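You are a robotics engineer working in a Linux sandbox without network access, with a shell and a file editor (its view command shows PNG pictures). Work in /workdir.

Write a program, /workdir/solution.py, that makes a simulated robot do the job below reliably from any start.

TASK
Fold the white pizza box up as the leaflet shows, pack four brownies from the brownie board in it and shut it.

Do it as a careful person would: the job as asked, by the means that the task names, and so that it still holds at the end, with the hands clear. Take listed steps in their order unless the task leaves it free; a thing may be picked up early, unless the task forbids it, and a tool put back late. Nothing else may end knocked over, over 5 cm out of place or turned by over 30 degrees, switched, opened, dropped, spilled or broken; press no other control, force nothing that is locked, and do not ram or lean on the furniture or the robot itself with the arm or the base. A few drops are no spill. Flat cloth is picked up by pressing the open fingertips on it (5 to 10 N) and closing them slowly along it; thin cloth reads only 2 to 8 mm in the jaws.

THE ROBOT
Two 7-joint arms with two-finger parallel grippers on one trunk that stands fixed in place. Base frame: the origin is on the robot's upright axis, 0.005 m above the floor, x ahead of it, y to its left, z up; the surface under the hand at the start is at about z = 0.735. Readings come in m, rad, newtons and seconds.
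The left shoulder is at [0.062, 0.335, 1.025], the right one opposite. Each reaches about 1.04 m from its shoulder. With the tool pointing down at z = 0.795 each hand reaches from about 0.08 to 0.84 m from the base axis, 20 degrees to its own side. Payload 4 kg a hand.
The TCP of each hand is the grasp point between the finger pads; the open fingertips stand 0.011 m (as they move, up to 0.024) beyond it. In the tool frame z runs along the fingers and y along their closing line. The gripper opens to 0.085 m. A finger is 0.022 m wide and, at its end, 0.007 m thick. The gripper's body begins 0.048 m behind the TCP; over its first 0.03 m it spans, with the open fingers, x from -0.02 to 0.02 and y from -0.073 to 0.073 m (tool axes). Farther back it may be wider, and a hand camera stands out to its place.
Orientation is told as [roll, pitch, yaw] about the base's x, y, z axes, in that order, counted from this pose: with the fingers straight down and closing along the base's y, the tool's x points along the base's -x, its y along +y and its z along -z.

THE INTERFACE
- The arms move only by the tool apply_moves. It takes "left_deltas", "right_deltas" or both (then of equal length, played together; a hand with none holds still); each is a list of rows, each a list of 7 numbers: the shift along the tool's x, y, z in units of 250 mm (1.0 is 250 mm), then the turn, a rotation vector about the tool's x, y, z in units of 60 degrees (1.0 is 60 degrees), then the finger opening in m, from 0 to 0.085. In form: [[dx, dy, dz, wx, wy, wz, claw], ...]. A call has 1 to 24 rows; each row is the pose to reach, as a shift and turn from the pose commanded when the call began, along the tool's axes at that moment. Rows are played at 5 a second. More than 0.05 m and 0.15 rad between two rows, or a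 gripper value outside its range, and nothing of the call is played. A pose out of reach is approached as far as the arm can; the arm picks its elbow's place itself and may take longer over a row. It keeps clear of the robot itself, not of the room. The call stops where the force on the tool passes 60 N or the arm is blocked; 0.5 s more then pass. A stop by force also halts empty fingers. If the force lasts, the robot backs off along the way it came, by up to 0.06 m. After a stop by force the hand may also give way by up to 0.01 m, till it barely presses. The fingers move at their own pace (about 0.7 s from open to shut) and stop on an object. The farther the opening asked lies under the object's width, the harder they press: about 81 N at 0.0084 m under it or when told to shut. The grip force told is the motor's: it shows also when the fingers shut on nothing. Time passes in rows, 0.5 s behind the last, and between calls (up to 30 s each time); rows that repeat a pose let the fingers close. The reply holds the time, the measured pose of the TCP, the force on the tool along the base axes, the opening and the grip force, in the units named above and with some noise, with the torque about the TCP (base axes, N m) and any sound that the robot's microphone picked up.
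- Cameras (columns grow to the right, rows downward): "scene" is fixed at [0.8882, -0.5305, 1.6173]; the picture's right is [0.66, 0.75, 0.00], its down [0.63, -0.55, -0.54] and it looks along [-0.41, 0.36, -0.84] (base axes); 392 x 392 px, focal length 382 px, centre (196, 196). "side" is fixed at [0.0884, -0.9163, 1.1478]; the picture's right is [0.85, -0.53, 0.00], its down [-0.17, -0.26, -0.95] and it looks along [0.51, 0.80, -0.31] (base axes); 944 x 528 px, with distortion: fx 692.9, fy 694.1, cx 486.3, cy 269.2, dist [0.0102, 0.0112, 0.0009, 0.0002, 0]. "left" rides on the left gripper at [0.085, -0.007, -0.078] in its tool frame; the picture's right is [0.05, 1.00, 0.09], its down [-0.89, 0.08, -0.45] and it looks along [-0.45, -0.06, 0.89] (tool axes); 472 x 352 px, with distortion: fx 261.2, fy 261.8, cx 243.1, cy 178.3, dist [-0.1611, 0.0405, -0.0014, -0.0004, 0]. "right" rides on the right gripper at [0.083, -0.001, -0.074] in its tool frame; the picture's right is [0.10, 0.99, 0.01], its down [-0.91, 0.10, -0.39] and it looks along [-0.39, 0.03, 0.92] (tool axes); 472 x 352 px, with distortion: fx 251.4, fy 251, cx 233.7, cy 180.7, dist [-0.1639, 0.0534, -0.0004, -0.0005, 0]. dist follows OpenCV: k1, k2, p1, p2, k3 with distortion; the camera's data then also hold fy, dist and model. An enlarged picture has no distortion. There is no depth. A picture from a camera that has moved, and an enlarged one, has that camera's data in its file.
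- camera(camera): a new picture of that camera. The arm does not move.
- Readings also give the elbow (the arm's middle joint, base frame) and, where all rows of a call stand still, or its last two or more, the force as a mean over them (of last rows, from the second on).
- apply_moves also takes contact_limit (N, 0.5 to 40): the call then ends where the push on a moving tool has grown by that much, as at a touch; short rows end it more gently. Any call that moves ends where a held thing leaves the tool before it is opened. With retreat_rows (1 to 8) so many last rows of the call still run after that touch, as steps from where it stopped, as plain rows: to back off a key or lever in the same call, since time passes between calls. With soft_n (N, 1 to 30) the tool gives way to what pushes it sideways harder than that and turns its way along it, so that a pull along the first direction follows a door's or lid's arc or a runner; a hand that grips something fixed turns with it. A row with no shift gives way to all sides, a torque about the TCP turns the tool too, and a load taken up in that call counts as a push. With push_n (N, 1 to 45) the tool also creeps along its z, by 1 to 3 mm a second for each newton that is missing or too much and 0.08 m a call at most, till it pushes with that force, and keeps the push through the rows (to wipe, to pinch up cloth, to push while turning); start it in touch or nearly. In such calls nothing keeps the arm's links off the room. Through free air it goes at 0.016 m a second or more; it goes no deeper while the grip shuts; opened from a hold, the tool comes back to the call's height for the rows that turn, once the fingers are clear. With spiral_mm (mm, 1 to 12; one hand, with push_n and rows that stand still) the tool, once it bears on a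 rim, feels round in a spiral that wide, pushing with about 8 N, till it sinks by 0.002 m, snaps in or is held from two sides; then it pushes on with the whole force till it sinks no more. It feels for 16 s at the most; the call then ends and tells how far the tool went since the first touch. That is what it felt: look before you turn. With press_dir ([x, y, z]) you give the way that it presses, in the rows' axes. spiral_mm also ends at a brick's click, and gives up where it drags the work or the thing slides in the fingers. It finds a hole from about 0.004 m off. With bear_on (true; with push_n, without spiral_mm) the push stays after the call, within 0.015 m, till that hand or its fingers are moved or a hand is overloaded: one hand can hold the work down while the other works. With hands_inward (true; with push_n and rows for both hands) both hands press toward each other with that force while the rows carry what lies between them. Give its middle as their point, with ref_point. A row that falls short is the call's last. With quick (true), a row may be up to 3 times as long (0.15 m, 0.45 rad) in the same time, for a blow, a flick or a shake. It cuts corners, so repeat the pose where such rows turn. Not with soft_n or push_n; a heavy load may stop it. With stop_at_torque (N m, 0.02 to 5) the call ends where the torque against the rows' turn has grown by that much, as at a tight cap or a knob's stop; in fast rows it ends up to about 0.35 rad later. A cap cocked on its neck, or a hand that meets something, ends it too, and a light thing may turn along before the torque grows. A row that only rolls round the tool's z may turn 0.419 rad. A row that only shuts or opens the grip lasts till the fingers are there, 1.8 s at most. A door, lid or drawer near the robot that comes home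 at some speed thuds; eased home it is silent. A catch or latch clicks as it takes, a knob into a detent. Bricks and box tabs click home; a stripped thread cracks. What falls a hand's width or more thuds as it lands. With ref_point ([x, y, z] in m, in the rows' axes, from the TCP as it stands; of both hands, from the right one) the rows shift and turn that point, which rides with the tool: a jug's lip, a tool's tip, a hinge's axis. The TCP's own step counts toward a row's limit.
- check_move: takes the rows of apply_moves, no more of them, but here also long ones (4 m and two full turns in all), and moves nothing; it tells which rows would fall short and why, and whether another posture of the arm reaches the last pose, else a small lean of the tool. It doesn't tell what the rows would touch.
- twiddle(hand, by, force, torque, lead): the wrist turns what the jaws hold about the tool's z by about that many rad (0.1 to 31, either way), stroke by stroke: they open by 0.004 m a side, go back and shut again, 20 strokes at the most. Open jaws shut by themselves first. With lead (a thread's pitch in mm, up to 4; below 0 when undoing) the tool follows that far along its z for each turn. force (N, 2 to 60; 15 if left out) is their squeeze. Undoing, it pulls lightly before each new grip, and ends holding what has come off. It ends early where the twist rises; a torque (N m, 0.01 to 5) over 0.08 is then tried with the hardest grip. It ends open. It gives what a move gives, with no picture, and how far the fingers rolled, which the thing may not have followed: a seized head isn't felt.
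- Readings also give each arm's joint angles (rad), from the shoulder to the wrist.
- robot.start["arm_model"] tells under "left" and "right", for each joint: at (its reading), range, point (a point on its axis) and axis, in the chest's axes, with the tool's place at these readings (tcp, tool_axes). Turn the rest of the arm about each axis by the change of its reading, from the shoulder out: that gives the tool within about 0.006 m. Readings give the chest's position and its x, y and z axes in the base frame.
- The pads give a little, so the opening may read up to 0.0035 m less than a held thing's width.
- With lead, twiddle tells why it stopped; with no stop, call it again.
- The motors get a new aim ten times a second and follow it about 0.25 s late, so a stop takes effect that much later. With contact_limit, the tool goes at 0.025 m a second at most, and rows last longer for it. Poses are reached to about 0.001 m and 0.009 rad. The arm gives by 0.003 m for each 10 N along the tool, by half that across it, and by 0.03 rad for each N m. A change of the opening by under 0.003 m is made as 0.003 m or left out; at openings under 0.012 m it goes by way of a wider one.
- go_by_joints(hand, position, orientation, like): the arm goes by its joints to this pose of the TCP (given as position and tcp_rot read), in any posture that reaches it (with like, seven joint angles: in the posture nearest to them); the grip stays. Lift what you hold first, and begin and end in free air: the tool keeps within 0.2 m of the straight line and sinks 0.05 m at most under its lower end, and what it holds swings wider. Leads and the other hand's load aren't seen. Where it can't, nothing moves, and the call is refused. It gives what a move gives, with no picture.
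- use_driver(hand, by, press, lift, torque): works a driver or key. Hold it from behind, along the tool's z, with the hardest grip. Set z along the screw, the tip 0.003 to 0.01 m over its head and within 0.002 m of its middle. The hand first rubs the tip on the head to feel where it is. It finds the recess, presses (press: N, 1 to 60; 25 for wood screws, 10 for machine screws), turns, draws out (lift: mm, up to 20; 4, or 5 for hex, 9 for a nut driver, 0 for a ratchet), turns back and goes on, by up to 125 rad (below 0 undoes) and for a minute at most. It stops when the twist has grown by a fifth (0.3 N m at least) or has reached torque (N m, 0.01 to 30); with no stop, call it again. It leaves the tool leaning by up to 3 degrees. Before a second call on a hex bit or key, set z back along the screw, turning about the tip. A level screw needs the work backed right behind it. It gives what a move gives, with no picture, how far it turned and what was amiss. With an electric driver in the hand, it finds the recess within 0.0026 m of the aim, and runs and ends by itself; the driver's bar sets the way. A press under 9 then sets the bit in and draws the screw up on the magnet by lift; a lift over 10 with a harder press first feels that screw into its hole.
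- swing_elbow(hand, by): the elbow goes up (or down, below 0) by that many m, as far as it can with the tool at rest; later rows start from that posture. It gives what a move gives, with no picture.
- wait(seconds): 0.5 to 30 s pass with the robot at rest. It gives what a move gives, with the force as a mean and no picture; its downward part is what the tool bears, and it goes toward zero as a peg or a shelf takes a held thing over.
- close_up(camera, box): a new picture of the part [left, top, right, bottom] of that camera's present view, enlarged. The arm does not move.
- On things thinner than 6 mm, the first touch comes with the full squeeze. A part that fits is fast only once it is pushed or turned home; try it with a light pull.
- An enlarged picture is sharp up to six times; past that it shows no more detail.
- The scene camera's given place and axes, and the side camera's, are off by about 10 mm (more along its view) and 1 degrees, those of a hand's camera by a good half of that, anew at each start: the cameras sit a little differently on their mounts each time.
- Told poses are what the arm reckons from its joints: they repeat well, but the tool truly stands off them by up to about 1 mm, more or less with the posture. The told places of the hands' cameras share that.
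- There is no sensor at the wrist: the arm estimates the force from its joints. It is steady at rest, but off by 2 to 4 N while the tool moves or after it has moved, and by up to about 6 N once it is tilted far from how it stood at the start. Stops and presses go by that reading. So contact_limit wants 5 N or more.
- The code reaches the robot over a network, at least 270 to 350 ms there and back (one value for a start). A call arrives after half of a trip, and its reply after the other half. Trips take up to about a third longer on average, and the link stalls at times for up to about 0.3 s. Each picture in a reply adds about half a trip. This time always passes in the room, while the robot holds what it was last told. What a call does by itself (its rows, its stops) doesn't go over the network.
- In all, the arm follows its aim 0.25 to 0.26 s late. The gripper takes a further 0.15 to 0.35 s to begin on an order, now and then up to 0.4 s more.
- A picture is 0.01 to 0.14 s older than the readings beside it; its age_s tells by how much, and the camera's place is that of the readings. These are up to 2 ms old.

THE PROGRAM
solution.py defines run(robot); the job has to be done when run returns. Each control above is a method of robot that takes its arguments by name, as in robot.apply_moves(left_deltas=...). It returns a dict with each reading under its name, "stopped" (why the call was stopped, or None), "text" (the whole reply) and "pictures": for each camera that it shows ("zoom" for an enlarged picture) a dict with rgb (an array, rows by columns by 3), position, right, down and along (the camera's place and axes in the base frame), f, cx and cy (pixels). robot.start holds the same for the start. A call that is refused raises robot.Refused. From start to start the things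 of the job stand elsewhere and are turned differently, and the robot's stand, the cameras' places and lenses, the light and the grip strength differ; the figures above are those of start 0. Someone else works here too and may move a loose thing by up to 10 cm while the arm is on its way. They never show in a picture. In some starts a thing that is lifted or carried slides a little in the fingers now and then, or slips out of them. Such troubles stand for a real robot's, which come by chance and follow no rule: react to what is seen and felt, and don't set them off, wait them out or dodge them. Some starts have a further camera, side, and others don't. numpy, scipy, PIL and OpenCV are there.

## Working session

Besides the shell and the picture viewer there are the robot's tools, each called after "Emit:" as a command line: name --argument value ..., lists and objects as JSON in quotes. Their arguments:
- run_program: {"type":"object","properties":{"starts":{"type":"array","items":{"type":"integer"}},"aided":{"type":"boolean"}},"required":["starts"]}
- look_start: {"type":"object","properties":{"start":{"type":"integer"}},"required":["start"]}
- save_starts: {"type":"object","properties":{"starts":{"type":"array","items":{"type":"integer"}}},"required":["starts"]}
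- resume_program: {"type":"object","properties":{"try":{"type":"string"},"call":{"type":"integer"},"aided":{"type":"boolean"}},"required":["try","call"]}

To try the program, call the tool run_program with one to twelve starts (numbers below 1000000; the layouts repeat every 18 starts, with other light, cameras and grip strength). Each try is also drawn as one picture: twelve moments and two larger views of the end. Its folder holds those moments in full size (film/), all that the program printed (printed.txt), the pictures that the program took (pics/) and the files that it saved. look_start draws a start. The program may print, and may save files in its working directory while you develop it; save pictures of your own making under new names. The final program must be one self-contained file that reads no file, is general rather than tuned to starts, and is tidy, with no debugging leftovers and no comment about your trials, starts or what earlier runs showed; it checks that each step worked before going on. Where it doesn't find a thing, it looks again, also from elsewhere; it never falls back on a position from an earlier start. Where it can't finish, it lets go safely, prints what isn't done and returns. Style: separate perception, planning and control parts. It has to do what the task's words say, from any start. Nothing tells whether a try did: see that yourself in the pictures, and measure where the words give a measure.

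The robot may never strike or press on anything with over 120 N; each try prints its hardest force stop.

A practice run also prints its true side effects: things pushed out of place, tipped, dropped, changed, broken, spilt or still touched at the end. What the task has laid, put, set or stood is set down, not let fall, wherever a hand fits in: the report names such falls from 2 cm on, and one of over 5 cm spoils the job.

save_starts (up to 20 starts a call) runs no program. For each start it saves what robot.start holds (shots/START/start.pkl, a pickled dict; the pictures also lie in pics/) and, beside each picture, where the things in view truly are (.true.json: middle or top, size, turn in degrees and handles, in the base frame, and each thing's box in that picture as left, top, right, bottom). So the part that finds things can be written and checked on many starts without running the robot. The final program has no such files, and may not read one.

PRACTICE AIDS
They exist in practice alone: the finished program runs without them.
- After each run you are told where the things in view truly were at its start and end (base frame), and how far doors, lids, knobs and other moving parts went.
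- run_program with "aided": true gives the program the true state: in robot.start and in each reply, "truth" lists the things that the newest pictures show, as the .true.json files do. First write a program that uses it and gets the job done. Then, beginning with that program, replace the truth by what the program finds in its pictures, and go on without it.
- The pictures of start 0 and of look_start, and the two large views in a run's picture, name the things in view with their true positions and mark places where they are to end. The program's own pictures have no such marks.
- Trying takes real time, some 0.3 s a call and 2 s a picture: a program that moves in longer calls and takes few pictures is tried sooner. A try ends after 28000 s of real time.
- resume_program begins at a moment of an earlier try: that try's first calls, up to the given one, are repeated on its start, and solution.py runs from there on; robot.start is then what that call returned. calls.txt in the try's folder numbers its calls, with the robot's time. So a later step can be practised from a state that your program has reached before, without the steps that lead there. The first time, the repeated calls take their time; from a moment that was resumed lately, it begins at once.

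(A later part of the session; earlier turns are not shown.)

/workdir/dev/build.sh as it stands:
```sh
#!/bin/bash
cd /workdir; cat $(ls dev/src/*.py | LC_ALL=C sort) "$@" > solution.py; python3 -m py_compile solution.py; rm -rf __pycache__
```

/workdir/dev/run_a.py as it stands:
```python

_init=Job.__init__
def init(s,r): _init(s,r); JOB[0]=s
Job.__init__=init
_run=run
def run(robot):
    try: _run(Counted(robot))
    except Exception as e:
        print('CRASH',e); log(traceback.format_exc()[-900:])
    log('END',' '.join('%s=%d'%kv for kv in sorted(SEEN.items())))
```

```bash
cd /workdir; cat dev/src/4_job.py
```

```text
# -------------------------------------------------------------------------- the job

HOLDING_FORCE = 36.0
STATION_PLAY = 25.0
SEARCH_AREA = ((250, -300), (800, 500))

# How far the jaws close into a brownie, at first and at most. A long stroke into it would
# dent it, so they go in by the shortest step that they make when asked for a nudge.
FIRST_SQUEEZE, MOST_SQUEEZE = 3.2, 11.0
NUDGE, JAW_STEP = 2.15, 2.75


class Job:
    def __init__(self, robot):
        self.arms = Arms(robot)
        self.box = self.table = self.station = None
        self.views = []
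        self.marks = dict(FLAT_PARTS)
        self.headroom = {"left": 110, "right": 110}
        self.survey_shifts = itertools.cycle([(0, 0, 0), (-30, -90, 30), (30, 60, 30)])
        self.brownie_sizes = []
        self.squeeze = FIRST_SQUEEZE

    # Looking

    def survey(self):
        """Finds the blank, corrects the cameras' mounts by it and maps the table."""
        arms, views, shift = self.arms, [], next(self.survey_shifts)
        for hand in HANDS:
            arms.mounts[hand][:] = 0
            arms.unwind(hand, survey_poses(hand, shift)[1])
        for left, right in zip(*(survey_poses(hand, shift) for hand in HANDS)):
            arms.travel(left=left, right=right)
            views += [arms.look(hand) for hand in HANDS]
        rough, _ = search_shape(views, FLAT_BLANK, *SEARCH_AREA, 740, range(-180, 180, 3))
        self.box, agreement = fit_shape(views, FLAT_BLANK, rough, (20, 12, 6, 3), 10, True)
        if agreement < 0.4:
            raise Failure("the flat box isn't found")
        for hand in HANDS:
            for height, swing, lean in ((170, 80, 0), (260, 0, 25), (170, -80, 0)):
                arms.travel(**{hand: hover_pose(hand, self.box.at((0, 40, 0)), height, swing, lean),
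                               OTHER[hand]: rest_pose(OTHER[hand])})
                views.append(arms.look(hand))
        self.box, agreement = fit_shape(views, FLAT_BLANK, self.box, (12, 6, 3), 10, True)
        if agreement < 0.75:
            raise Failure("the pictures of the flat box don't agree")
        self.feel_table()
        table = Table(views, self.box)
        table.board = find_board(views[2:6], table)
        self.table = table
        self.locate()

    def feel_table(self):
        pose = self.box.hand(0, 0, CARD, -60 - self.box.yaw)
        self.approach(left=pose, right=rest_pose("right"))
        self.arms.press("left", pose, 14)
        self.box = self.box.sub(0, 0, self.box.local(self.arms.pose("left").tips)[2] - CARD + PAD_GIVE)

    def locate(self):
        """Finds the box anew by the edges that are still where the blank has them, or by its rim."""
        shape = edges(*self.marks.values())
        most_turn, middle = (180, 70) if "lid" in self.marks else (42, 45)
        for height in (230, 280, 250, 230):
            self.approach(**lookout_poses(self.box.at((0, middle, 0)), height))
            self.views = [self.arms.look(hand) for hand in HANDS]
            place, agreement = fit_shape(self.views, shape, self.box, (12, 6, 3))
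            if agreement > 0.55:
                self.box = place
                return
            x, y, z = self.box.origin
            rough, _ = search_shape(self.views, shape, (x - 150, y - 150), (x + 150, y + 150), z,
                                    self.box.yaw + np.arange(-most_turn, most_turn + 1, 3))
            place, agreement = fit_shape(self.views, shape, rough, (12, 6, 3))
            if agreement > 0.4:
                self.box = place
        raise Failure("the box isn't found again")

    def box_in_place(self):
        views = [self.arms.look(hand) for hand in HANDS]
        return share_seen(views, edges(*self.marks.values()), self.box, 4) > 0.3

    # Common moves

    def clear(self, *hands):
        for hand in hands:
            self.arms.rise(hand, self.box.origin[2] + self.headroom[hand])

    def approach(self, **goals):
        """Brings hands over these poses, high enough to pass over the box."""
        self.clear(*goals)
        heights = {hand: self.box.local(goal.tips)[2] for hand, goal in goals.items()}
        self.arms.travel(**{hand: goal.shifted(UP * max(self.headroom[hand] - heights[hand], 0))
                            for hand, goal in goals.items()})

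    def get_ready(self, work):
        holding = pressing_pose(self.box, *best_stance(self.table, self.box, work))
        self.approach(**{work.hand: work.parts[0](self.box)[0].poses[0], OTHER[work.hand]: holding})
        return holding

    def begin(self, work):
        """One hand holds the box down, the other is ready over its first pose."""
        holding = self.get_ready(work)
        if not self.box_in_place():
            self.locate()
            holding = self.get_ready(work)
        self.arms.press(OTHER[work.hand], holding, HOLDING_FORCE)

    def do(self, work, pinches=()):
        """Does a work and looks at the box. The parts numbered in `pinches` have to end with card in the fingers."""
        self.begin(work)
        for number, part in enumerate(work.parts):
            self.arms.play(work.hand, part(self.box))
            if number in pinches:
                self.expect_width(work.hand, CARD)
        self.clear(work.hand)
        self.locate()

    def pinches(self, hand, width):
        return -1.7 < self.arms.pose(hand).opening - width < 2.5

    def expect_width(self, hand, width):
        if not self.pinches(hand, width):
            raise Failure("the card isn't between the fingers as it should be")

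    def slide_to_station(self):
        """Slides the box to where the next folds need it, unless it is there."""
        if self.station is None or apart(self.box, self.station.place) < STATION_PLAY:
            return
        goal, outline, grips = self.station
        grip, places = sliding_way(self.table, grips, outline, self.box, goal)
        hand = grip.hand
        self.approach(**{hand: grip.pose(self.box, 26), OTHER[hand]: rest_pose(OTHER[hand])})
        self.arms.move(**{hand: [grip.pose(self.box, 26)]})
        self.arms.move(**{hand: [grip.pose(self.box)] * 4})
        self.expect_width(hand, grip.thickness)
        self.arms.move(20, **{hand: [grip.pose(place, lift=1) for place in places] + [grip.pose(goal)]})
        self.arms.move(**{hand: [grip.pose(goal, 26)] * 4})
        self.box = goal
        self.locate()
        if apart(self.box, goal) > STATION_PLAY:
            raise Failure("the box hasn't come along")

    def let_go(self):
        """Opens the fingers a little and lifts both hands off the work, the one that holds it down last."""
        for hand in sorted(HANDS, key=lambda hand: self.arms.force(hand)[2]):
            pose = self.arms.pose(hand)
            self.arms.move(**{hand: [pose.opened(min(pose.opening + 14, 85) if pose.opening > 1 else 0)] * 3})
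            if self.box is not None:
                self.clear(hand)

    def attempt(self, step, *details, tries=5):
        """Does a step, and does it again from a fresh look if it fails."""
        for number in range(tries):
            try:
                if number:
                    self.let_go()
                if number and self.table is not None:
                    self.locate()
                self.slide_to_station()
                return step(*details)
            except Failure as failure:
                if number == tries - 1:
                    raise
                print("Trying again: %s." % failure)

    # The leaflet's steps

    def find_things(self):
        self.attempt(self.survey)

    def raise_side(self, sides):
        """Raises the handiest of these side walls, and leaves only that one in the list."""
        side, work = best_side(self.table, self.box, sides)
        sides[:] = [side]
        self.marks.pop(side, None)
        self.do(work)
        if side_angle(self.views, self.box, side) < 65:
            raise Failure("a side wall doesn't stand")
        return side

    def raise_sides(self):
        first = self.attempt(self.raise_side, list(BOTH))
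        works = [side_work(-first, near_hand(-first), 90), ears_work(-1), ears_work(1), FRONT_WORK]
        goal = best_place(self.table, works, BLANK_OUTLINE, range(-115, -70, 10))
        self.station = Station(goal, BLANK_OUTLINE, side_grips(first))
        self.attempt(self.raise_side, [-first])

    def fold_ears_of(self, side):
        self.do(ears_work(side))
        if min(ear_contrast(self.views, self.box, side, end) for end in BOTH) < 0.18:
            raise Failure("an ear isn't folded in")

    def fold_ears(self):
        for side in BOTH:
            self.attempt(self.fold_ears_of, side)

    def see_front(self):
        self.approach(right=front_frame(self.box).hand(85, 0, 110, -90))
        return front_angles(self.views + [self.arms.look("right")], self.box)

    def lift_front(self):
        self.do(FRONT_WORK._replace(parts=[front_lift_strokes]))
        wall, bend = self.see_front()
        if on_inner_wall(wall, bend, INNER_WALL)[1] < 28 or bend < wall - 20:
            raise Failure("the front's creases aren't broken")

    def roll_front(self):
        rolling = partial(front_roll_strokes, start=self.see_front())
        self.begin(FRONT_WORK._replace(parts=[rolling]))
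        self.arms.play("right", rolling(self.box))

    def pinch_front(self):
        self.begin(FRONT_WORK._replace(parts=[front_pinch_strokes]))
        self.arms.play("right", front_pinch_strokes(self.box))

    def seat_tabs(self):
        """From the front held between the fingers, works its tabs over their slots and presses them home."""
        for _ in range(3):
            hand = self.arms.pose("right")
            if hand.opening > 3 * CARD + 0.9:
                self.arms.play("right", front_rock_strokes(self.box, self.box.local(hand.tips)[2]))
        self.expect_width("right", 3 * CARD)
        self.arms.play("right", front_seat_strokes(self.box))
        for level in (-8, -13):
            if self.arms.heard.count("click") < 2:
                self.arms.move(4, right=[along_front(self.box, level)] * 2)
        self.arms.play("right", front_release_strokes(self.box))

    def front_stands(self):
        return share_seen(self.views, FRONT_RIM, self.box, 5) > 0.75

    def lock_front(self):
        if self.front_stands():
            self.pinch_front()
        else:
            self.arms.heard = ""
            self.roll_front()
        self.seat_tabs()
        self.clear("right")
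        self.locate()
        if "click" not in self.arms.heard:
            raise Failure("the tabs haven't clicked in")

    def fold_front(self):
        del self.marks["front"]
        self.attempt(self.lift_front)
        self.attempt(self.lock_front)
        self.marks.update(TRAY_PARTS)

    def see_lid(self):
        return lid_angles(self.views, self.box)

    def lift_lid(self):
        self.do(lid_work() if self.marks.pop("lid", None) else lid_work(self.see_lid()), [0])
        if self.see_lid().slope < 64:
            raise Failure("the lid doesn't stand")

    def raise_lid(self):
        works = [lid_work(), wing_work(-1), wing_work(1), FLAP_WORK, PACKING_WORK, SHUTTING_WORK]
        goal = best_place(self.table, works, TRAY_OUTLINE, range(-40, 25, 10))
        self.station = Station(goal, TRAY_OUTLINE, TRAY_GRIPS)
        self.headroom["left"] = 225
        self.attempt(self.lift_lid)

    def fold_wing(self, side):
        creased = self.see_lid().wings[side] > 48
        self.do(wing_work(side, creased), [] if creased else [0])
        if self.see_lid().wings[side] < 83:
            raise Failure("a wing of the lid isn't square to it")

    def fold_flap(self):
        self.do(FLAP_WORK, [0])
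        if self.see_lid().flap < 28:
            raise Failure("the lid's flap isn't creased")

    def fold_lid_flaps(self):
        for side in BOTH:
            self.attempt(self.fold_wing, side)
        self.attempt(self.fold_flap)

    # The brownies

    def look_down_on(self, spot):
        self.approach(right=overhead_pose(spot), left=rest_pose("left"))
        return self.arms.look("right")

    def see_tray(self):
        self.locate()
        self.slide_to_station()
        return TrayView(self.look_down_on(self.box.origin), self.box)

    def seek_brownies(self, wanted):
        """The brownies outside the box: those on the board and, if it is short of them, those round about."""
        found = []
        for spot in search_spots(self.table.board.place.origin, self.box.origin):
            if len(found) < wanted:
                found += [brownie for brownie in loose_brownies(self.look_down_on(spot), self.table, self.box)
                          if all(apart(brownie.place, other.place, 0) > 35 for other in found)]
        self.brownie_sizes += [brownie.size for brownie in found]
        return found

    def close_in(self, brownie):
        """Hovers right over a brownie and gives its place as seen from there."""
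        place = brownie.place
        for _ in range(3):
            aim, hover = place, brownie_pose(place, RIM, 85)
            self.approach(right=hover)
            self.arms.move(20, right=[hover])
            view = self.arms.look("right")
            seen = fit_block([view], aim.origin, BROWNIE_HEIGHT, BROWNIE_SIZES, 14)
            place = Frame(seen.place.origin, aim.yaw + wrap(seen.place.yaw - aim.yaw, 90))
            if covers_place(view, place) and apart(place, aim, 25) < 10:
                return place
        raise Failure("the brownie isn't where it was")

    def take(self, place, size):
        """Closes the fingers on a soft brownie, no farther than it needs; gives their opening."""
        def astride(opening):
            return brownie_pose(place, 0, opening)

        self.arms.move(right=[brownie_pose(place, RIM, size + 15)] * 3)
        if self.arms.move(12, touch=8, right=[astride(size + 15)]):
            raise Failure("a finger meets something beside the brownie")
        self.arms.move(right=[astride(size + 4)])
        opening = size + 0.4 - (self.squeeze + 0.4) % JAW_STEP
        for _ in range(8):
            self.arms.move(right=[astride(opening)])
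            self.arms.wait(0.5)
            width = self.arms.pose("right").opening
            if size - width > self.squeeze - JAW_STEP / 2:
                return width
            opening = width - NUDGE - (0.3 if width - opening > 1.5 else 0)
        raise Failure("the fingers don't close on the brownie")

    def grip_harder(self, by):
        self.squeeze = min(self.squeeze + by, MOST_SQUEEZE)

    def lift(self, place, opening):
        """Lifts a brownie a little and watches it; one that creeps out of the fingers is set down again."""
        before = self.arms.look("right")
        self.arms.move(5, right=[brownie_pose(place, LIFT, opening)] * 20)
        slip = slip_between(before, self.arms.look("right"), place)
        if slip > 2.5:
            self.grip_harder(0.5 + 0.8 * slip / LIFT)
            self.arms.move(5, right=[brownie_pose(place, 0, opening)])
            raise Failure("the brownie slips in the fingers")

    def expect_held(self):
        if self.arms.grip_force("right", 1) < 0.9 and self.arms.grip_force("right", 5) < 0.3:
            self.grip_harder(0.6)
            raise Failure("the brownie has left the fingers")

    def pack_one(self, brownie, berth, others):
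        place = self.close_in(brownie)
        size = np.median(self.brownie_sizes) + 2.2
        raised = grip_raise(self.table, Block(place, size))
        place, box = place.sub(0, 0, raised), self.box.sub(0, 0, raised)
        obstacles = [(tray_block(box), RIM), (self.table.board, BOARD_HEIGHT + raised)]
        obstacles += [(other, BROWNIE_HEIGHT + raised) for other in others if apart(other.place, brownie.place, 0) > 10]
        opening = self.take(place, size)
        self.lift(place, opening)
        self.arms.move(25, right=carrying_way(self.arms.commanded["right"], box, berth, obstacles))
        self.expect_held()
        self.arms.play("right", laying_strokes(self.box, berth, opening))
        self.arms.move(right=[self.arms.commanded["right"].opened(size + 6)] * 3)
        self.clear("right")

    def pack(self):
        empty = tray = self.attempt(self.see_tray)
        for _ in range(22):
            free = [berth for berth in BERTHS if not tray.holds(berth, empty)]
            if not free:
                return
            packed = [Block(self.box.sub(*berth, CARD), np.mean(BROWNIE_SIZES)) for berth in BERTHS if berth not in free]
            astray = [brownie for brownie in tray.brownies(empty)
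                      if all(beyond_block(other, brownie.place.origin) > 12 for other in packed)]
            try:
                loose = self.seek_brownies(len(free))
                choice, others = astray if astray and len(loose) < len(free) else loose, packed + astray + loose
                if not choice:
                    raise Failure("no brownie is found")
                self.pack_one(best_grasp(self.table, self.box, choice, others), free[0], others)
            except Failure as failure:
                print("Trying again: %s." % failure)
                self.let_go()
            tray = self.attempt(self.see_tray)
        raise Failure("not all four brownies are in the box")

    # The lid

    def is_shut(self):
        """An open lid hides the back rim from in front, and one that is ajar the front rim from behind."""
        if share_seen([self.look_down_on(self.box.origin)], BACK_RIM, self.box, 5) < 0.6:
            return False
        self.arms.travel(left=self.box.hand(0, 70, 150, 90, 85, 15, 90), right=rest_pose("right"))
        return share_seen([self.arms.look("left")], FRONT_RIM, self.box, 5) > 0.6

    def lay_lid(self):
        turns = shutting_turns(self.box)
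        self.approach(**{hand: stroke.poses[0] for hand, stroke in turns[:2]})
        for hand, stroke in turns:
            self.arms.play(hand, [stroke])
        self.locate()
        if not self.is_shut():
            raise Failure("the lid isn't shut")

    def shut(self):
        self.attempt(self.lay_lid, tries=2)
        self.approach(**{hand: rest_pose(hand) for hand in HANDS})


def run(robot):
    job = Job(robot)
    steps = [("finding the box and the brownies", job.find_things), ("raising the side walls", job.raise_sides),
             ("folding the ears in", job.fold_ears), ("locking the front wall", job.fold_front),
             ("raising the lid", job.raise_lid), ("folding the lid's flaps", job.fold_lid_flaps),
             ("packing the brownies", job.pack), ("shutting the box", job.shut)]
    try:
        while steps:
            steps[0][1]()
            del steps[0]
        print("The box is folded, packed and shut.")
    except (Failure, robot.Refused) as failure:
        print("Stopped: %s. Not done: %s." % (failure, ", ".join(name for name, _ in steps)))
        with contextlib.suppress(Failure, robot.Refused):
            job.let_go()
```

```bash
cd /workdir; cat dev/dbg.py; cat dev/takes.py; cat dev/sum.py
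```

```text
import pickle,sys,traceback
np.set_printoptions(suppress=True,precision=1,linewidth=200)
def things(r):
    t=r.get('truth') or []
    return t['things'] if isinstance(t,dict) else t
SEEN={}; SHOTS=[]; JOB=[None]; TRUE={}; NCALL=[0]
def log(*a):
    with open('log.txt','a') as f: print(*a,file=f)
def ang(r):
    o=[]
    for t in things(r):
        k=''.join(w[0] for w in t['name'][16:].split()).upper()
        if 'now' in t and abs(t['now']-SEEN.get(k,0))>=2.5: o.append(k+'=%d'%t['now']); SEEN[k]=t['now']
        if t['name']=='white pizza box': TRUE['box']=Frame(np.array(t['centre'])*1000-[0,0,1.5],t['yaw']); TRUE['tilt']=t['tilt']
    return ' '.join(sorted(o))
def err():
    j=JOB[0]
    if j.box is None or 'box' not in TRUE: return ''
    return 'e(%.1f %.1f %.1f %.1f)'%(*j.box.local(TRUE['box'].origin),wrap(TRUE['box'].yaw-j.box.yaw))+(' tilt%d'%TRUE['tilt'] if TRUE['tilt']>1 else '')
def _look(self,camera):
    r=self.robot.camera(camera=camera); picture=r['pictures'][camera]
    hands={h:self.pose(h) for h in HANDS}
    f=sys._getframe(1); names=[]
    while f and len(names)<8: names.append(f.f_code.co_name); f=f.f_back
    pickle.dump(dict(name=camera,picture=picture,hands={h:tuple(p) for h,p in hands.items()},truth=things(r),mount=self.mounts[camera].copy(),time=self.reply['time'],who=names,marks=list(JOB[0].marks),box=getattr(JOB[0],'box',None) and (JOB[0].box.origin,JOB[0].box.yaw)),open('v%03d.pkl'%len(SHOTS),'wb'))
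    SHOTS.append(1); self.reply=dict(self.reply,truth=r.get('truth'))
    return View(camera,picture,self.mounts[camera],hands)
Arms.look=_look
class Counted:
    def __init__(s,r): s.r=r; s.start=r.start; s.Refused=r.Refused
    def __getattr__(s,n):
        def call(**k):
            NCALL[0]+=1; r=getattr(s.r,n)(**k)
            notes=[l[:170] for l in r['text'].split('\n') if any(w in l for w in('stopped in','out of reach','leant'))]
            if notes or r.get('heard'): log('  ! c%d'%NCALL[0],*notes,r.get('heard') or '')
            return r
        return call
def traced(cls,name,extra=lambda s,*a,**k:''):
    f=getattr(cls,name)
    def g(s,*a,**k):
        try: return f(s,*a,**k)
        finally:
            A=JOB[0].arms; x=ang(A.reply)
            try: log('c%d t%d v%d %s'%(NCALL[0],A.reply['time'],len(SHOTS),name),extra(s,*a,**k),err(),x)
            except Exception as e: log('c%d'%NCALL[0],name,'?',e)
    setattr(cls,name,g)
def ints(v): return ','.join('%d'%round(x) for x in v)
place=lambda s,*a,**k:ints([*s.box.origin,s.box.yaw])
BR=[]
def brownies():
    b=[t for t in things(JOB[0].arms.reply) if t['name']=='brownie']
    return b
def berr(k):
    b=brownies()
    if not b: return '?'
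    t=min(b,key=lambda t:np.linalg.norm(np.array(t['centre'])*1000-k.place.origin))
    return '(%s y%d s%.1f/%d t%d)'%(ints(k.place.local(np.array(t['centre'])*1000)),wrap(t['yaw']-k.place.yaw,90),k.size,t['size'][0]*1000,t.get('tilt',0))
traced(Job,'survey',place); traced(Job,'slide_to_station',place)
import collections
LAST=collections.defaultdict(lambda:collections.deque([-9,-9],2))
def noted(name):
    f=globals()[name]
    def g(*a,**k): r=f(*a,**k); LAST[name].append(r); return r
    globals()[name]=g
for n in ('fit_shape','share_seen','ear_contrast','front_angles','lid_angles','slip_between','fit_block','side_angle'): noted(n)
traced(Job,'locate',lambda s,*a,**k:'%.2f'%LAST['fit_shape'][-1][1])
traced(Job,'begin',lambda s,w:ints(s.arms.force(OTHER[w.hand]))+' gl%.2f'%LAST['share_seen'][-1])
for n,m,k in (('raise_side','side_angle',1),('fold_ears_of','ear_contrast',0),('see_front','front_angles',1),('front_stands','share_seen',1),('is_shut','share_seen',0)):
    traced(Job,n,lambda s,*a,m=m,k=k:np.round(list(LAST[m])[k:],2).ravel().tolist())
traced(Job,'close_in',lambda s,b:berr(b)+berr(LAST['fit_block'][-1]))
traced(Job,'see_lid',lambda s,*a:ints([*LAST['lid_angles'][-1][:3],*LAST['lid_angles'][-1][3].values()]))
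traced(Job,'take',lambda s,p,z:'sq%.1f '%(z-s.arms.pose('right').opening)+berr(Block(p,z)))
traced(Job,'lift',lambda s,p,z:'%.1f g%.1f'%(LAST['slip_between'][-1],s.arms.reply['right_grip_force'])+berr(Block(p,s.arms.pose('right').opening)))
_gf=Arms.grip_force
def gf(s,h,n): s.gf=_gf(s,h,n); return s.gf
Arms.grip_force=gf
traced(Arms,'grip_force',lambda s,h,n:'%.1f'%s.gf+berr(Block(Frame(s.pose(h).tips-4*UP,heading(s.pose(h).axes[:,0])-90),s.pose(h).opening)))
traced(Arms,'play',lambda s,h,*a:'%s w%.1f g%d'%(h[0],s.pose(h).opening,s.reply[h+'_grip_force'])+(' z%d '%JOB[0].box.local(s.pose(h).tips)[2]+tab(JOB[0]) if sys._getframe(2).f_code.co_name in('seat_tabs','roll_front','pinch_front') else ''))
_print=print
def print(*a,**k):
    _print(*a,**k)
    if 'file' not in k: log('PRINT c%d'%NCALL[0],*a)
def front(j,hand='right'):
    A=j.arms; d={}
    for t in things(A.reply):
        k=''.join(w[0] for w in t['name'][16:].split()).upper()
        if 'now' in t: d[k]=t['now']
    ang(A.reply); f=front_frame(j.box); p=A.pose(hand)
    e=[f.local(p.tips+s*p.axes[:,1]*p.opening/2) for s in BOTH]; e.sort(key=lambda v:v[0])
    return 'c%d in(%.0f %.0f) out(%.0f %.0f) F(%s) g%d FW%s WT%s IW%s E%s %s'%(NCALL[0],e[0][0],e[0][2],e[1][0],e[1][2],ints((A.force(hand)@f.axes)[::2]),A.reply[hand+'_grip_force'],*[round(d.get(k,-99)) for k in ('FW','WT','IW','RFE')],err())
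def each(j,strokes):
    for s in strokes:
        j.arms.move(s.step,right=s.poses); _print(front(j))
def true_angles(j,look='scene'):
    d={}
    for t in things(j.arms.robot.r.camera(camera=look) if look else j.arms.reply):
        k=''.join(w[0] for w in t['name'][16:].split()).upper()
        if 'now' in t: d[k]=round(t['now'])
    return d
def lidstate(j,keys=('BW','L','LF','LLW','RLW'),look=None):
    d=true_angles(j,look); A=j.arms; ang(A.reply)
    return ' '.join('%s%s'%(k,d.get(k,'?')) for k in keys)+' w%.1f F(%s) '%(A.pose('left').opening,ints(A.force('left')@j.box.axes))+err()
def tab(j):
    A=j.arms; d={}
    for t in things(A.reply):
        k=''.join(w[0] for w in t['name'][16:].split()).upper()
        if 'now' in t: d[k]=t['now']
    a=np.cumsum([d.get(k,-99) for k in ('FW','WT','IW')]); L=np.array([43,6.5,43.9])
    f=front_frame(j.box)
    return '%.1f/%.1f/%.1f tab(%.2f %.2f) w%.1f F(%s) %s'%(*[d.get(k,-99) for k in ('FW','WT','IW')],L@cosd(a),1.5+L@sind(a),A.pose('right').opening,ints((A.force('right')@f.axes)[::2]),A.reply.get('heard') or '')
def rows(j,poses,step=3):
    for p in poses:
        j.arms.move(step,right=[p]*2); _print(tab(j))
import sys,re,glob
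for r in sys.argv[1:]:
  for f in sorted(glob.glob('/workdir/runs/%s_start*/log.txt'%r)):
    o=[];ev=''
    for l in open(f):
        if 'left the tool' in l and o is not None: ev+='!'
        if 'close_in' in l: ev=''
        m=re.search(r'take sq(\S+)',l)
        if m: o.append('| %s%s'%(m.group(1),ev)); ev=''
        m=re.search(r' lift (\S+) g(\S+?)\(.*s(\S+)/',l)
        if m: o.append('%s%s g%s'%(ev,'SLIP'+m.group(1) if float(m.group(1))>2.5 else 'ok' if float(m.group(1))<0.6 else 'ok'+m.group(1),m.group(2))); ev=''
        if 'has left the fingers' in l: o.append('LOST')
    print(f.split('/')[3],*o)
import sys,glob,re
for r in sorted(glob.glob('/workdir/runs/%s_start*'%sys.argv[1]),key=lambda r:int(r.split('start')[1])):
    L=open(r+'/log.txt').read().split('\n')
    print(r.split('_')[-1],'|'.join(l.replace('PRINT ','').replace('Trying again: ','')[:70] for l in L if l.startswith('PRINT')),*[l for l in L if l.startswith('END')])
```

```bash
cd /workdir; cat dev/src/3_control.py
```

```text
# -------------------------------------------------------------------------- control

ELBOW_UP = [0, 0.5, 0, 1.6, 0, 1, 0]
MOST_GIVE = 32.0    # an arm that is held farther off its aim counts as blocked


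class Arms:
    """Moves the hands through poses in the base frame, and takes pictures."""

    def __init__(self, robot):
        self.robot, self.reply = robot, robot.start
        self.commanded = {hand: self.pose(hand) for hand in HANDS}
        self.wanted = dict(self.commanded)
        self.mounts = {name: np.zeros(6) for name in ("scene",) + HANDS}
        self.heard = ""

    def pose(self, hand):
        axes = Rotation.from_euler("xyz", self.reply[hand + "_tcp_rot"]).as_matrix() @ TOOL_DOWN
        opening = float(np.clip(self.reply[hand + "_width"] * 1000, 0, 85))
        return Pose(np.array(self.reply[hand + "_position"]) * 1000, axes, opening)

    def force(self, hand):
        return np.array(self.reply[hand + "_ft_force"])

    def grip_force(self, hand, readings):
        """The mean of several readings, since a light grip is hardly above their noise."""
        forces = [self.reply[hand + "_grip_force"]]
        while len(forces) < readings:
            self.wait(0.5)
            forces.append(self.reply[hand + "_grip_force"])
        return np.mean(forces)

    def look(self, camera):
        picture = self.robot.camera(camera=camera)["pictures"][camera]
        return View(camera, picture, self.mounts[camera], {hand: self.pose(hand) for hand in HANDS})

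    def wait(self, seconds):
        self.reply = self.robot.wait(seconds=seconds)

    def rows(self, hand, poses):
        start = self.commanded[hand]
        return [[*((pose.tcp - start.tcp) @ start.axes / 250),
                 *(Rotation.from_matrix(start.axes.T @ pose.axes).as_rotvec() / np.radians(60)),
                 float(pose.opening) / 1000] for pose in poses]

    def move(self, step=40, touch=None, **ways):
        """Leads the hands through their poses, `step` at most in a row.

        With `touch`, ends at a push of that many newtons and tells whether there was one.
        """
        paths = {hand: divided(self.commanded[hand], way, step) for hand, way in ways.items()}
        options = {"contact_limit": touch} if touch else {}
        for _ in range(max(map(len, paths.values())) + 8):
            for hand in HANDS:
                if hand not in paths and self.wanted[hand] is not self.commanded[hand]:
                    paths[hand] = [self.wanted[hand]]
            paths = {hand: divided(self.commanded[hand], path, 45) for hand, path in paths.items()}
            count = max(map(len, paths.values()))
            paths = {hand: path + path[-1:] * (count - len(path)) for hand, path in paths.items()}
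            played = self.send({hand: path[:24] for hand, path in paths.items()}, options)
            if self.reply["stopped"] and "left the tool" not in self.reply["text"]:
                self.wanted.update({hand: self.commanded[hand] for hand in (ways if touch else HANDS)})
                if touch:
                    return True
                raise Failure("an arm was stopped: %s" % self.reply["stopped"])
            if played >= count:
                return False
            paths = {hand: path[played:] for hand, path in paths.items()}
        raise Failure("an arm keeps stopping")

    def send(self, paths, options):
        """Plays one call, keeps track of the commanded poses and tells how many rows are behind."""
        self.reply = self.robot.apply_moves(
            **{hand + "_deltas": self.rows(hand, path) for hand, path in paths.items()}, **options)
        self.heard += self.reply.get("heard") or ""
        stop = re.search(r"stopped in row (\d+)", self.reply["text"])
        shortfalls = re.findall(r"(left|right) hand out of reach.*?row (\d+)", self.reply["text"])
        played = min([len(path) for path in paths.values()] + [int(row) for _, row in shortfalls])
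        for hand, path in paths.items():
            self.commanded[hand] = self.wanted[hand] = path[played - 1]
        if stop or self.reply["stopped"]:
            self.commanded = {hand: self.pose(hand).opened(self.wanted[hand].opening) for hand in HANDS}
            return (int(stop.group(1)) if stop else played) - 1
        for hand, _ in shortfalls:
            aim = self.wanted[hand]
            self.commanded[hand] = self.wanted[hand] = self.pose(hand).opened(aim.opening)
            if len(divided(self.commanded[hand], [aim], 15, 0.2)) > 1:
                raise Failure("the %s hand can't reach its place" % hand)
        return played + bool(shortfalls)

    def play(self, hand, strokes):
        for stroke in strokes:
            self.move(stroke.step, **{hand: stroke.poses})
            if stroke.dwell:
                self.wait(stroke.dwell)

    def travel(self, **goals):
        """Through free air, the wrists turning the way round that their joints allow."""
        self.move(**{hand: free_way(hand, self.commanded[hand], goal) for hand, goal in goals.items()})

    def rise(self, hand, level):
        """Eases any push, then goes straight up till the fingertips are at this level."""
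        pose = self.commanded[hand]._replace(tcp=self.pose(hand).tcp)
        if pose.tips[2] < level - 3:
            self.move(25, **{hand: [pose, pose, pose.shifted(UP * (level - pose.tips[2]))]})

    def press(self, hand, pose, force):
        """Pushes straight down on what lies under the fingertips in this pose."""
        self.move(**{hand: [pose.shifted(6 * UP)]})
        unloaded = self.force(hand)
        missing, give = 0.6 * force * UP, np.zeros(3)
        for _ in range(4):
            give += arm_give(hand, pose) @ missing
            give *= min(1, MOST_GIVE / np.linalg.norm(give))
            self.move(5, **{hand: [pose.shifted(-give)]})
            missing = force * UP - (self.force(hand) - unloaded)
            if np.linalg.norm(missing) < 3.5:
                break
        if missing[2] > 0.6 * force:
            raise Failure("the %s hand finds nothing to press on" % hand)

    def unwind(self, hand, goal):
        """Goes to a pose in free air with the elbow up and the wrist in the middle of its range."""
        try:
            self.reply = self.robot.go_by_joints(
                hand=hand, position=list(goal.tcp / 1000), like=ELBOW_UP,
                orientation=list(Rotation.from_matrix(goal.axes @ TOOL_DOWN).as_euler("xyz")))
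        except self.robot.Refused:
            self.travel(**{hand: goal})
            return
        reached = self.pose(hand) if self.reply["stopped"] else goal
        self.commanded[hand] = self.wanted[hand] = reached.opened(self.wanted[hand].opening)
```

```bash
cd /workdir; dev/build.sh dev/dbg.py dev/run_a.py; wc -l solution.py
```

```text
1993 solution.py
```

Emit:
run_program --starts '[92,86,96,97,98,99,100,101,102,103,104,105]' --aided true

```text
start 92: the program ran to its end; ended at 974 s after 471 calls; force stops 0; side effects: none; picture: runs/152_start92/film.png
truly, at the start (base frame, m): white pizza box middle [0.477, 0.198, 0.736], turned -92.0 degrees; brownie middle [0.445, -0.04, 0.761], turned -142.0 degrees; white pizza box inside top [0.479, 0.198, 0.737], turned -92.0 degrees; brownie middle [0.418, -0.147, 0.761], turned 60.0 degrees; brownie middle [0.503, -0.207, 0.761], turned -26.0 degrees; brownie middle [0.539, -0.077, 0.761], turned -102.0 degrees; white pizza box back wall middle [0.575, 0.194, 0.736], turned to -0.0 degrees (shut 90.0, open 0.0); white pizza box left side middle [0.481, 0.306, 0.736], turned to 0.0 degrees (shut 90.0, open 0.0); white pizza box left back ear middle [0.579, 0.302, 0.736], turned to 0.0 degrees (shut 90.0, open 0.0); white pizza box front wall middle [0.379, 0.202, 0.736], turned to -0.0 degrees (shut 90.0, open 0.0); white pizza box right side middle [0.473, 0.09, 0.736], turned to 0.0 degrees (shut 90.0, open 0.0); white pizza box wall top middle [0.354, 0.203, 0.736], turned to -0.0 degrees (shut 90.0, open 0.0); white pizza box left front ear middle [0.381, 0.31, 0.736], turned to -0.0 degrees (shut 90.0, open 0.0); white pizza box right back ear middle [0.57, 0.086, 0.736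], turned to 0.0 degrees (shut 90.0, open 0.0); white pizza box inner wall middle [0.329, 0.204, 0.736], turned to 0.0 degrees (shut 90.0, open 0.0); white pizza box lid middle [0.668, 0.191, 0.736], turned to 0.0 degrees (shut 90.0, open 0.0)
truly, at the end (base frame, m): white pizza box middle [0.453, 0.206, 0.736], turned -30.0 degrees; brownie middle [0.443, 0.253, 0.751], turned 60.0 degrees; white pizza box inside top [0.454, 0.207, 0.737], turned -30.0 degrees; brownie middle [0.504, 0.219, 0.751], turned -30.0 degrees; brownie middle [0.414, 0.202, 0.751], turned -120.0 degrees; brownie middle [0.473, 0.168, 0.751], turned -120.0 degrees; white pizza box left back ear middle [0.436, 0.3, 0.758], turned to 89.4 degrees (shut 90.0, open 0.0); white pizza box back wall middle [0.492, 0.273, 0.758], turned to 87.3 degrees (shut 90.0, open 0.0); brownie board middle [0.472, -0.126, 0.741], turned 67.0 degrees; white pizza box lid middle [0.457, 0.212, 0.776], turned to 95.4 degrees (shut 90.0, open 0.0); white pizza box right back ear middle [0.544, 0.239, 0.758], turned to 89.4 degrees (shut 90.0, open 0.0); white pizza box left lid wing middle [0.385, 0.251, 0.759], turned to 92.1 degrees (shut 90.0, open 0.0); white pizza box left side middle [0.378, 0.249, 0.758], turned to 89.6 degrees (shut 90.0, open 0.0); box leaflet middle [0.759, -0.16, 0.867], turned -87.0 degrees; white pizza box right lid wing middle [0.527, 0.17, 0.759], turned to 91.8 degrees (shut 90.0, open 0.0); white pizza box right side middle [0.529, 0.163, 0.758], turned to 89.6 degrees (shut 90.0, open 0.0)
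truly, parts that move: white pizza box back wall turns from 90 (shut) to 0 (open) degrees: -0 at the start, -0.4 to 88 on the way, 87.3 at the end; white pizza box left side turns from 90 (shut) to 0 (open) degrees: 0 at the start, 0 to 137.4 on the way, 89.6 at the end; white pizza box left back ear turns from 90 (shut) to 0 (open) degrees: 0 at the start, -6.3 to 172 on the way, 89.4 at the end; white pizza box front wall turns from 90 (shut) to 0 (open) degrees: -0 at the start, -0 to 91.2 on the way, 89.3 at the end; white pizza box right side turns from 90 (shut) to 0 (open) degrees: 0 at the start, 0 to 137 on the way, 89.6 at the end; white pizza box wall top turns from 90 (shut) to 0 (open) degrees: -0 at the start, -0 to 97.9 on the way, 88.1 at the end; white pizza box left front ear turns from 90 (shut) to 0 (open) degrees: -0 at the start, -6.3 to 142.5 on the way, 89.5 at the end; white pizza box right back ear turns from 90 (shut) to 0 (open) degrees: 0 at the start, -5.4 to 172 on the way, 89.4 at the end
Trying again: the brownie slips in the fingers.
Trying again: the brownie slips in the fingers.
The box is folded, packed and shut.

start 86: the program ran to its end; ended at 901 s after 421 calls; force stops 0; side effects: none; picture: runs/152_start86/film.png
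truly, at the start (base frame, m): white pizza box middle [0.524, 0.273, 0.749], turned -51.0 degrees; brownie middle [0.468, -0.218, 0.772], turned -157.0 degrees; white pizza box inside top [0.525, 0.274, 0.75], turned -51.0 degrees; brownie middle [0.396, -0.164, 0.772], turned -39.0 degrees; brownie middle [0.526, -0.166, 0.772], turned 129.0 degrees; brownie middle [0.459, -0.117, 0.772], turned -142.0 degrees; white pizza box front wall middle [0.447, 0.211, 0.749], turned to -0.0 degrees (shut 90.0, open 0.0); white pizza box wall top middle [0.428, 0.195, 0.749], turned to -0.0 degrees (shut 90.0, open 0.0); white pizza box left side middle [0.456, 0.357, 0.749], turned to 0.0 degrees (shut 90.0, open 0.0); white pizza box left front ear middle [0.378, 0.293, 0.749], turned to -0.0 degrees (shut 90.0, open 0.0); white pizza box inner wall middle [0.409, 0.18, 0.749], turned to 0.0 degrees (shut 90.0, open 0.0); brownie board middle [0.474, -0.17, 0.753], turned 139.0 degrees; white pizza box right side middle [0.592, 0.189, 0.749], turned to 0.0 degrees (shut 90.0, open 0.0); white pizza box back wall middle [0.6, 0.334, 0.749], turned to -0.0 degrees (shut 90.0, open 0.0); white pizza box right front ear middle [0.514, 0.126, 0.749], turned to -0.0 degrees (shut 90.0, open 0.0); white pizza box left back ear middle [0.532, 0.418, 0.749], turned to 0.0 degrees (shut 90.0, open 0.0)
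truly, at the end (base frame, m): white pizza box middle [0.467, 0.208, 0.749], turned -20.0 degrees; brownie middle [0.445, 0.256, 0.764], turned -20.0 degrees; white pizza box inside top [0.467, 0.21, 0.75], turned -20.0 degrees; brownie middle [0.511, 0.231, 0.764], turned 160.0 degrees; brownie middle [0.425, 0.199, 0.764], turned -110.0 degrees; brownie middle [0.491, 0.176, 0.764], turned 160.0 degrees; white pizza box left back ear middle [0.433, 0.299, 0.77], turned to 89.5 degrees (shut 90.0, open 0.0); white pizza box back wall middle [0.493, 0.281, 0.77], turned to 87.3 degrees (shut 90.0, open 0.0); brownie board middle [0.474, -0.168, 0.753], turned 139.0 degrees; white pizza box lid middle [0.469, 0.215, 0.788], turned to 95.3 degrees (shut 90.0, open 0.0); white pizza box right back ear middle [0.55, 0.256, 0.77], turned to 89.5 degrees (shut 90.0, open 0.0); white pizza box left lid wing middle [0.392, 0.241, 0.772], turned to 90.9 degrees (shut 90.0, open 0.0); white pizza box left side middle [0.385, 0.238, 0.77], turned to 89.6 degrees (shut 90.0, open 0.0); box leaflet middle [0.751, -0.288, 0.88], turned -101.0 degrees; white pizza box right lid wing middle [0.544, 0.185, 0.772], turned to 93.5 degrees (shut 90.0, open 0.0); white pizza box right side middle [0.548, 0.179, 0.77], turned to 89.6 degrees (shut 90.0, open 0.0)
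truly, parts that move: white pizza box front wall turns from 90 (shut) to 0 (open) degrees: -0 at the start, -0 to 90.6 on the way, 89.3 at the end; white pizza box wall top turns from 90 (shut) to 0 (open) degrees: -0 at the start, -0 to 97.9 on the way, 89.4 at the end; white pizza box left side turns from 90 (shut) to 0 (open) degrees: 0 at the start, 0 to 136.2 on the way, 89.6 at the end; white pizza box left front ear turns from 90 (shut) to 0 (open) degrees: -0 at the start, -3.8 to 140.6 on the way, 89.5 at the end; white pizza box inner wall turns from 90 (shut) to 0 (open) degrees: 0 at the start, 0 to 109.2 on the way, 89.6 at the end; white pizza box right side turns from 90 (shut) to 0 (open) degrees: 0 at the start, 0 to 137.6 on the way, 89.6 at the end; white pizza box back wall turns from 90 (shut) to 0 (open) degrees: -0 at the start, -0.1 to 89.4 on the way, 87.3 at the end; white pizza box right front ear turns from 90 (shut) to 0 (open) degrees: -0 at the start, -6.8 to 143.8 on the way, 89.5 at the end
The box is folded, packed and shut.

start 96: the program ran to its end; ended at 971 s after 455 calls; force stops 0; side effects: none; picture: runs/152_start96/film.png
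truly, at the start (base frame, m): white pizza box middle [0.448, 0.12, 0.751], turned -92.0 degrees; brownie middle [0.544, -0.19, 0.774], turned 114.0 degrees; white pizza box inside top [0.449, 0.12, 0.752], turned -92.0 degrees; brownie middle [0.49, -0.095, 0.774], turned -130.0 degrees; brownie middle [0.573, -0.098, 0.774], turned 163.0 degrees; brownie middle [0.454, -0.197, 0.774], turned -45.0 degrees; brownie board middle [0.516, -0.144, 0.755], turned 165.0 degrees; white pizza box back wall middle [0.546, 0.117, 0.751], turned to -0.0 degrees (shut 90.0, open 0.0); white pizza box left back ear middle [0.548, 0.225, 0.751], turned to 0.0 degrees (shut 90.0, open 0.0); white pizza box left side middle [0.451, 0.228, 0.751], turned to 0.0 degrees (shut 90.0, open 0.0); white pizza box lid middle [0.639, 0.115, 0.751], turned to 0.0 degrees (shut 90.0, open 0.0); white pizza box left lid wing middle [0.645, 0.213, 0.751], turned to 0.0 degrees (shut 90.0, open 0.0); white pizza box right back ear middle [0.542, 0.009, 0.751], turned to 0.0 degrees (shut 90.0, open 0.0); white pizza box right side middle [0.445, 0.012, 0.751], turned to 0.0 degrees (shut 90.0, open 0.0); white pizza box front wall middle [0.349, 0.123, 0.751], turned to -0.0 degrees (shut 90.0, open 0.0); white pizza box left front ear middle [0.351, 0.231, 0.751], turned to -0.0 degrees (shut 90.0, open 0.0)
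truly, at the end (base frame, m): white pizza box middle [0.469, 0.221, 0.751], turned -19.0 degrees; brownie middle [0.447, 0.268, 0.766], turned -108.0 degrees; white pizza box inside top [0.47, 0.222, 0.752], turned -19.0 degrees; brownie middle [0.513, 0.244, 0.766], turned 161.0 degrees; brownie middle [0.428, 0.211, 0.766], turned -19.0 degrees; brownie middle [0.493, 0.187, 0.766], turned 71.0 degrees; white pizza box left back ear middle [0.434, 0.31, 0.772], turned to 89.3 degrees (shut 90.0, open 0.0); white pizza box back wall middle [0.494, 0.294, 0.773], turned to 87.3 degrees (shut 90.0, open 0.0); white pizza box lid middle [0.472, 0.227, 0.791], turned to 95.4 degrees (shut 90.0, open 0.0); white pizza box right back ear middle [0.552, 0.27, 0.772], turned to 89.3 degrees (shut 90.0, open 0.0); brownie board middle [0.516, -0.144, 0.755], turned 165.0 degrees; white pizza box left lid wing middle [0.394, 0.252, 0.774], turned to 92.4 degrees (shut 90.0, open 0.0); white pizza box left side middle [0.387, 0.249, 0.773], turned to 89.6 degrees (shut 90.0, open 0.0); white pizza box right lid wing middle [0.548, 0.199, 0.774], turned to 91.7 degrees (shut 90.0, open 0.0); white pizza box right side middle [0.551, 0.192, 0.773], turned to 89.6 degrees (shut 90.0, open 0.0); white pizza box wall top middle [0.445, 0.151, 0.794], turned to 89.9 degrees (shut 90.0, open 0.0)
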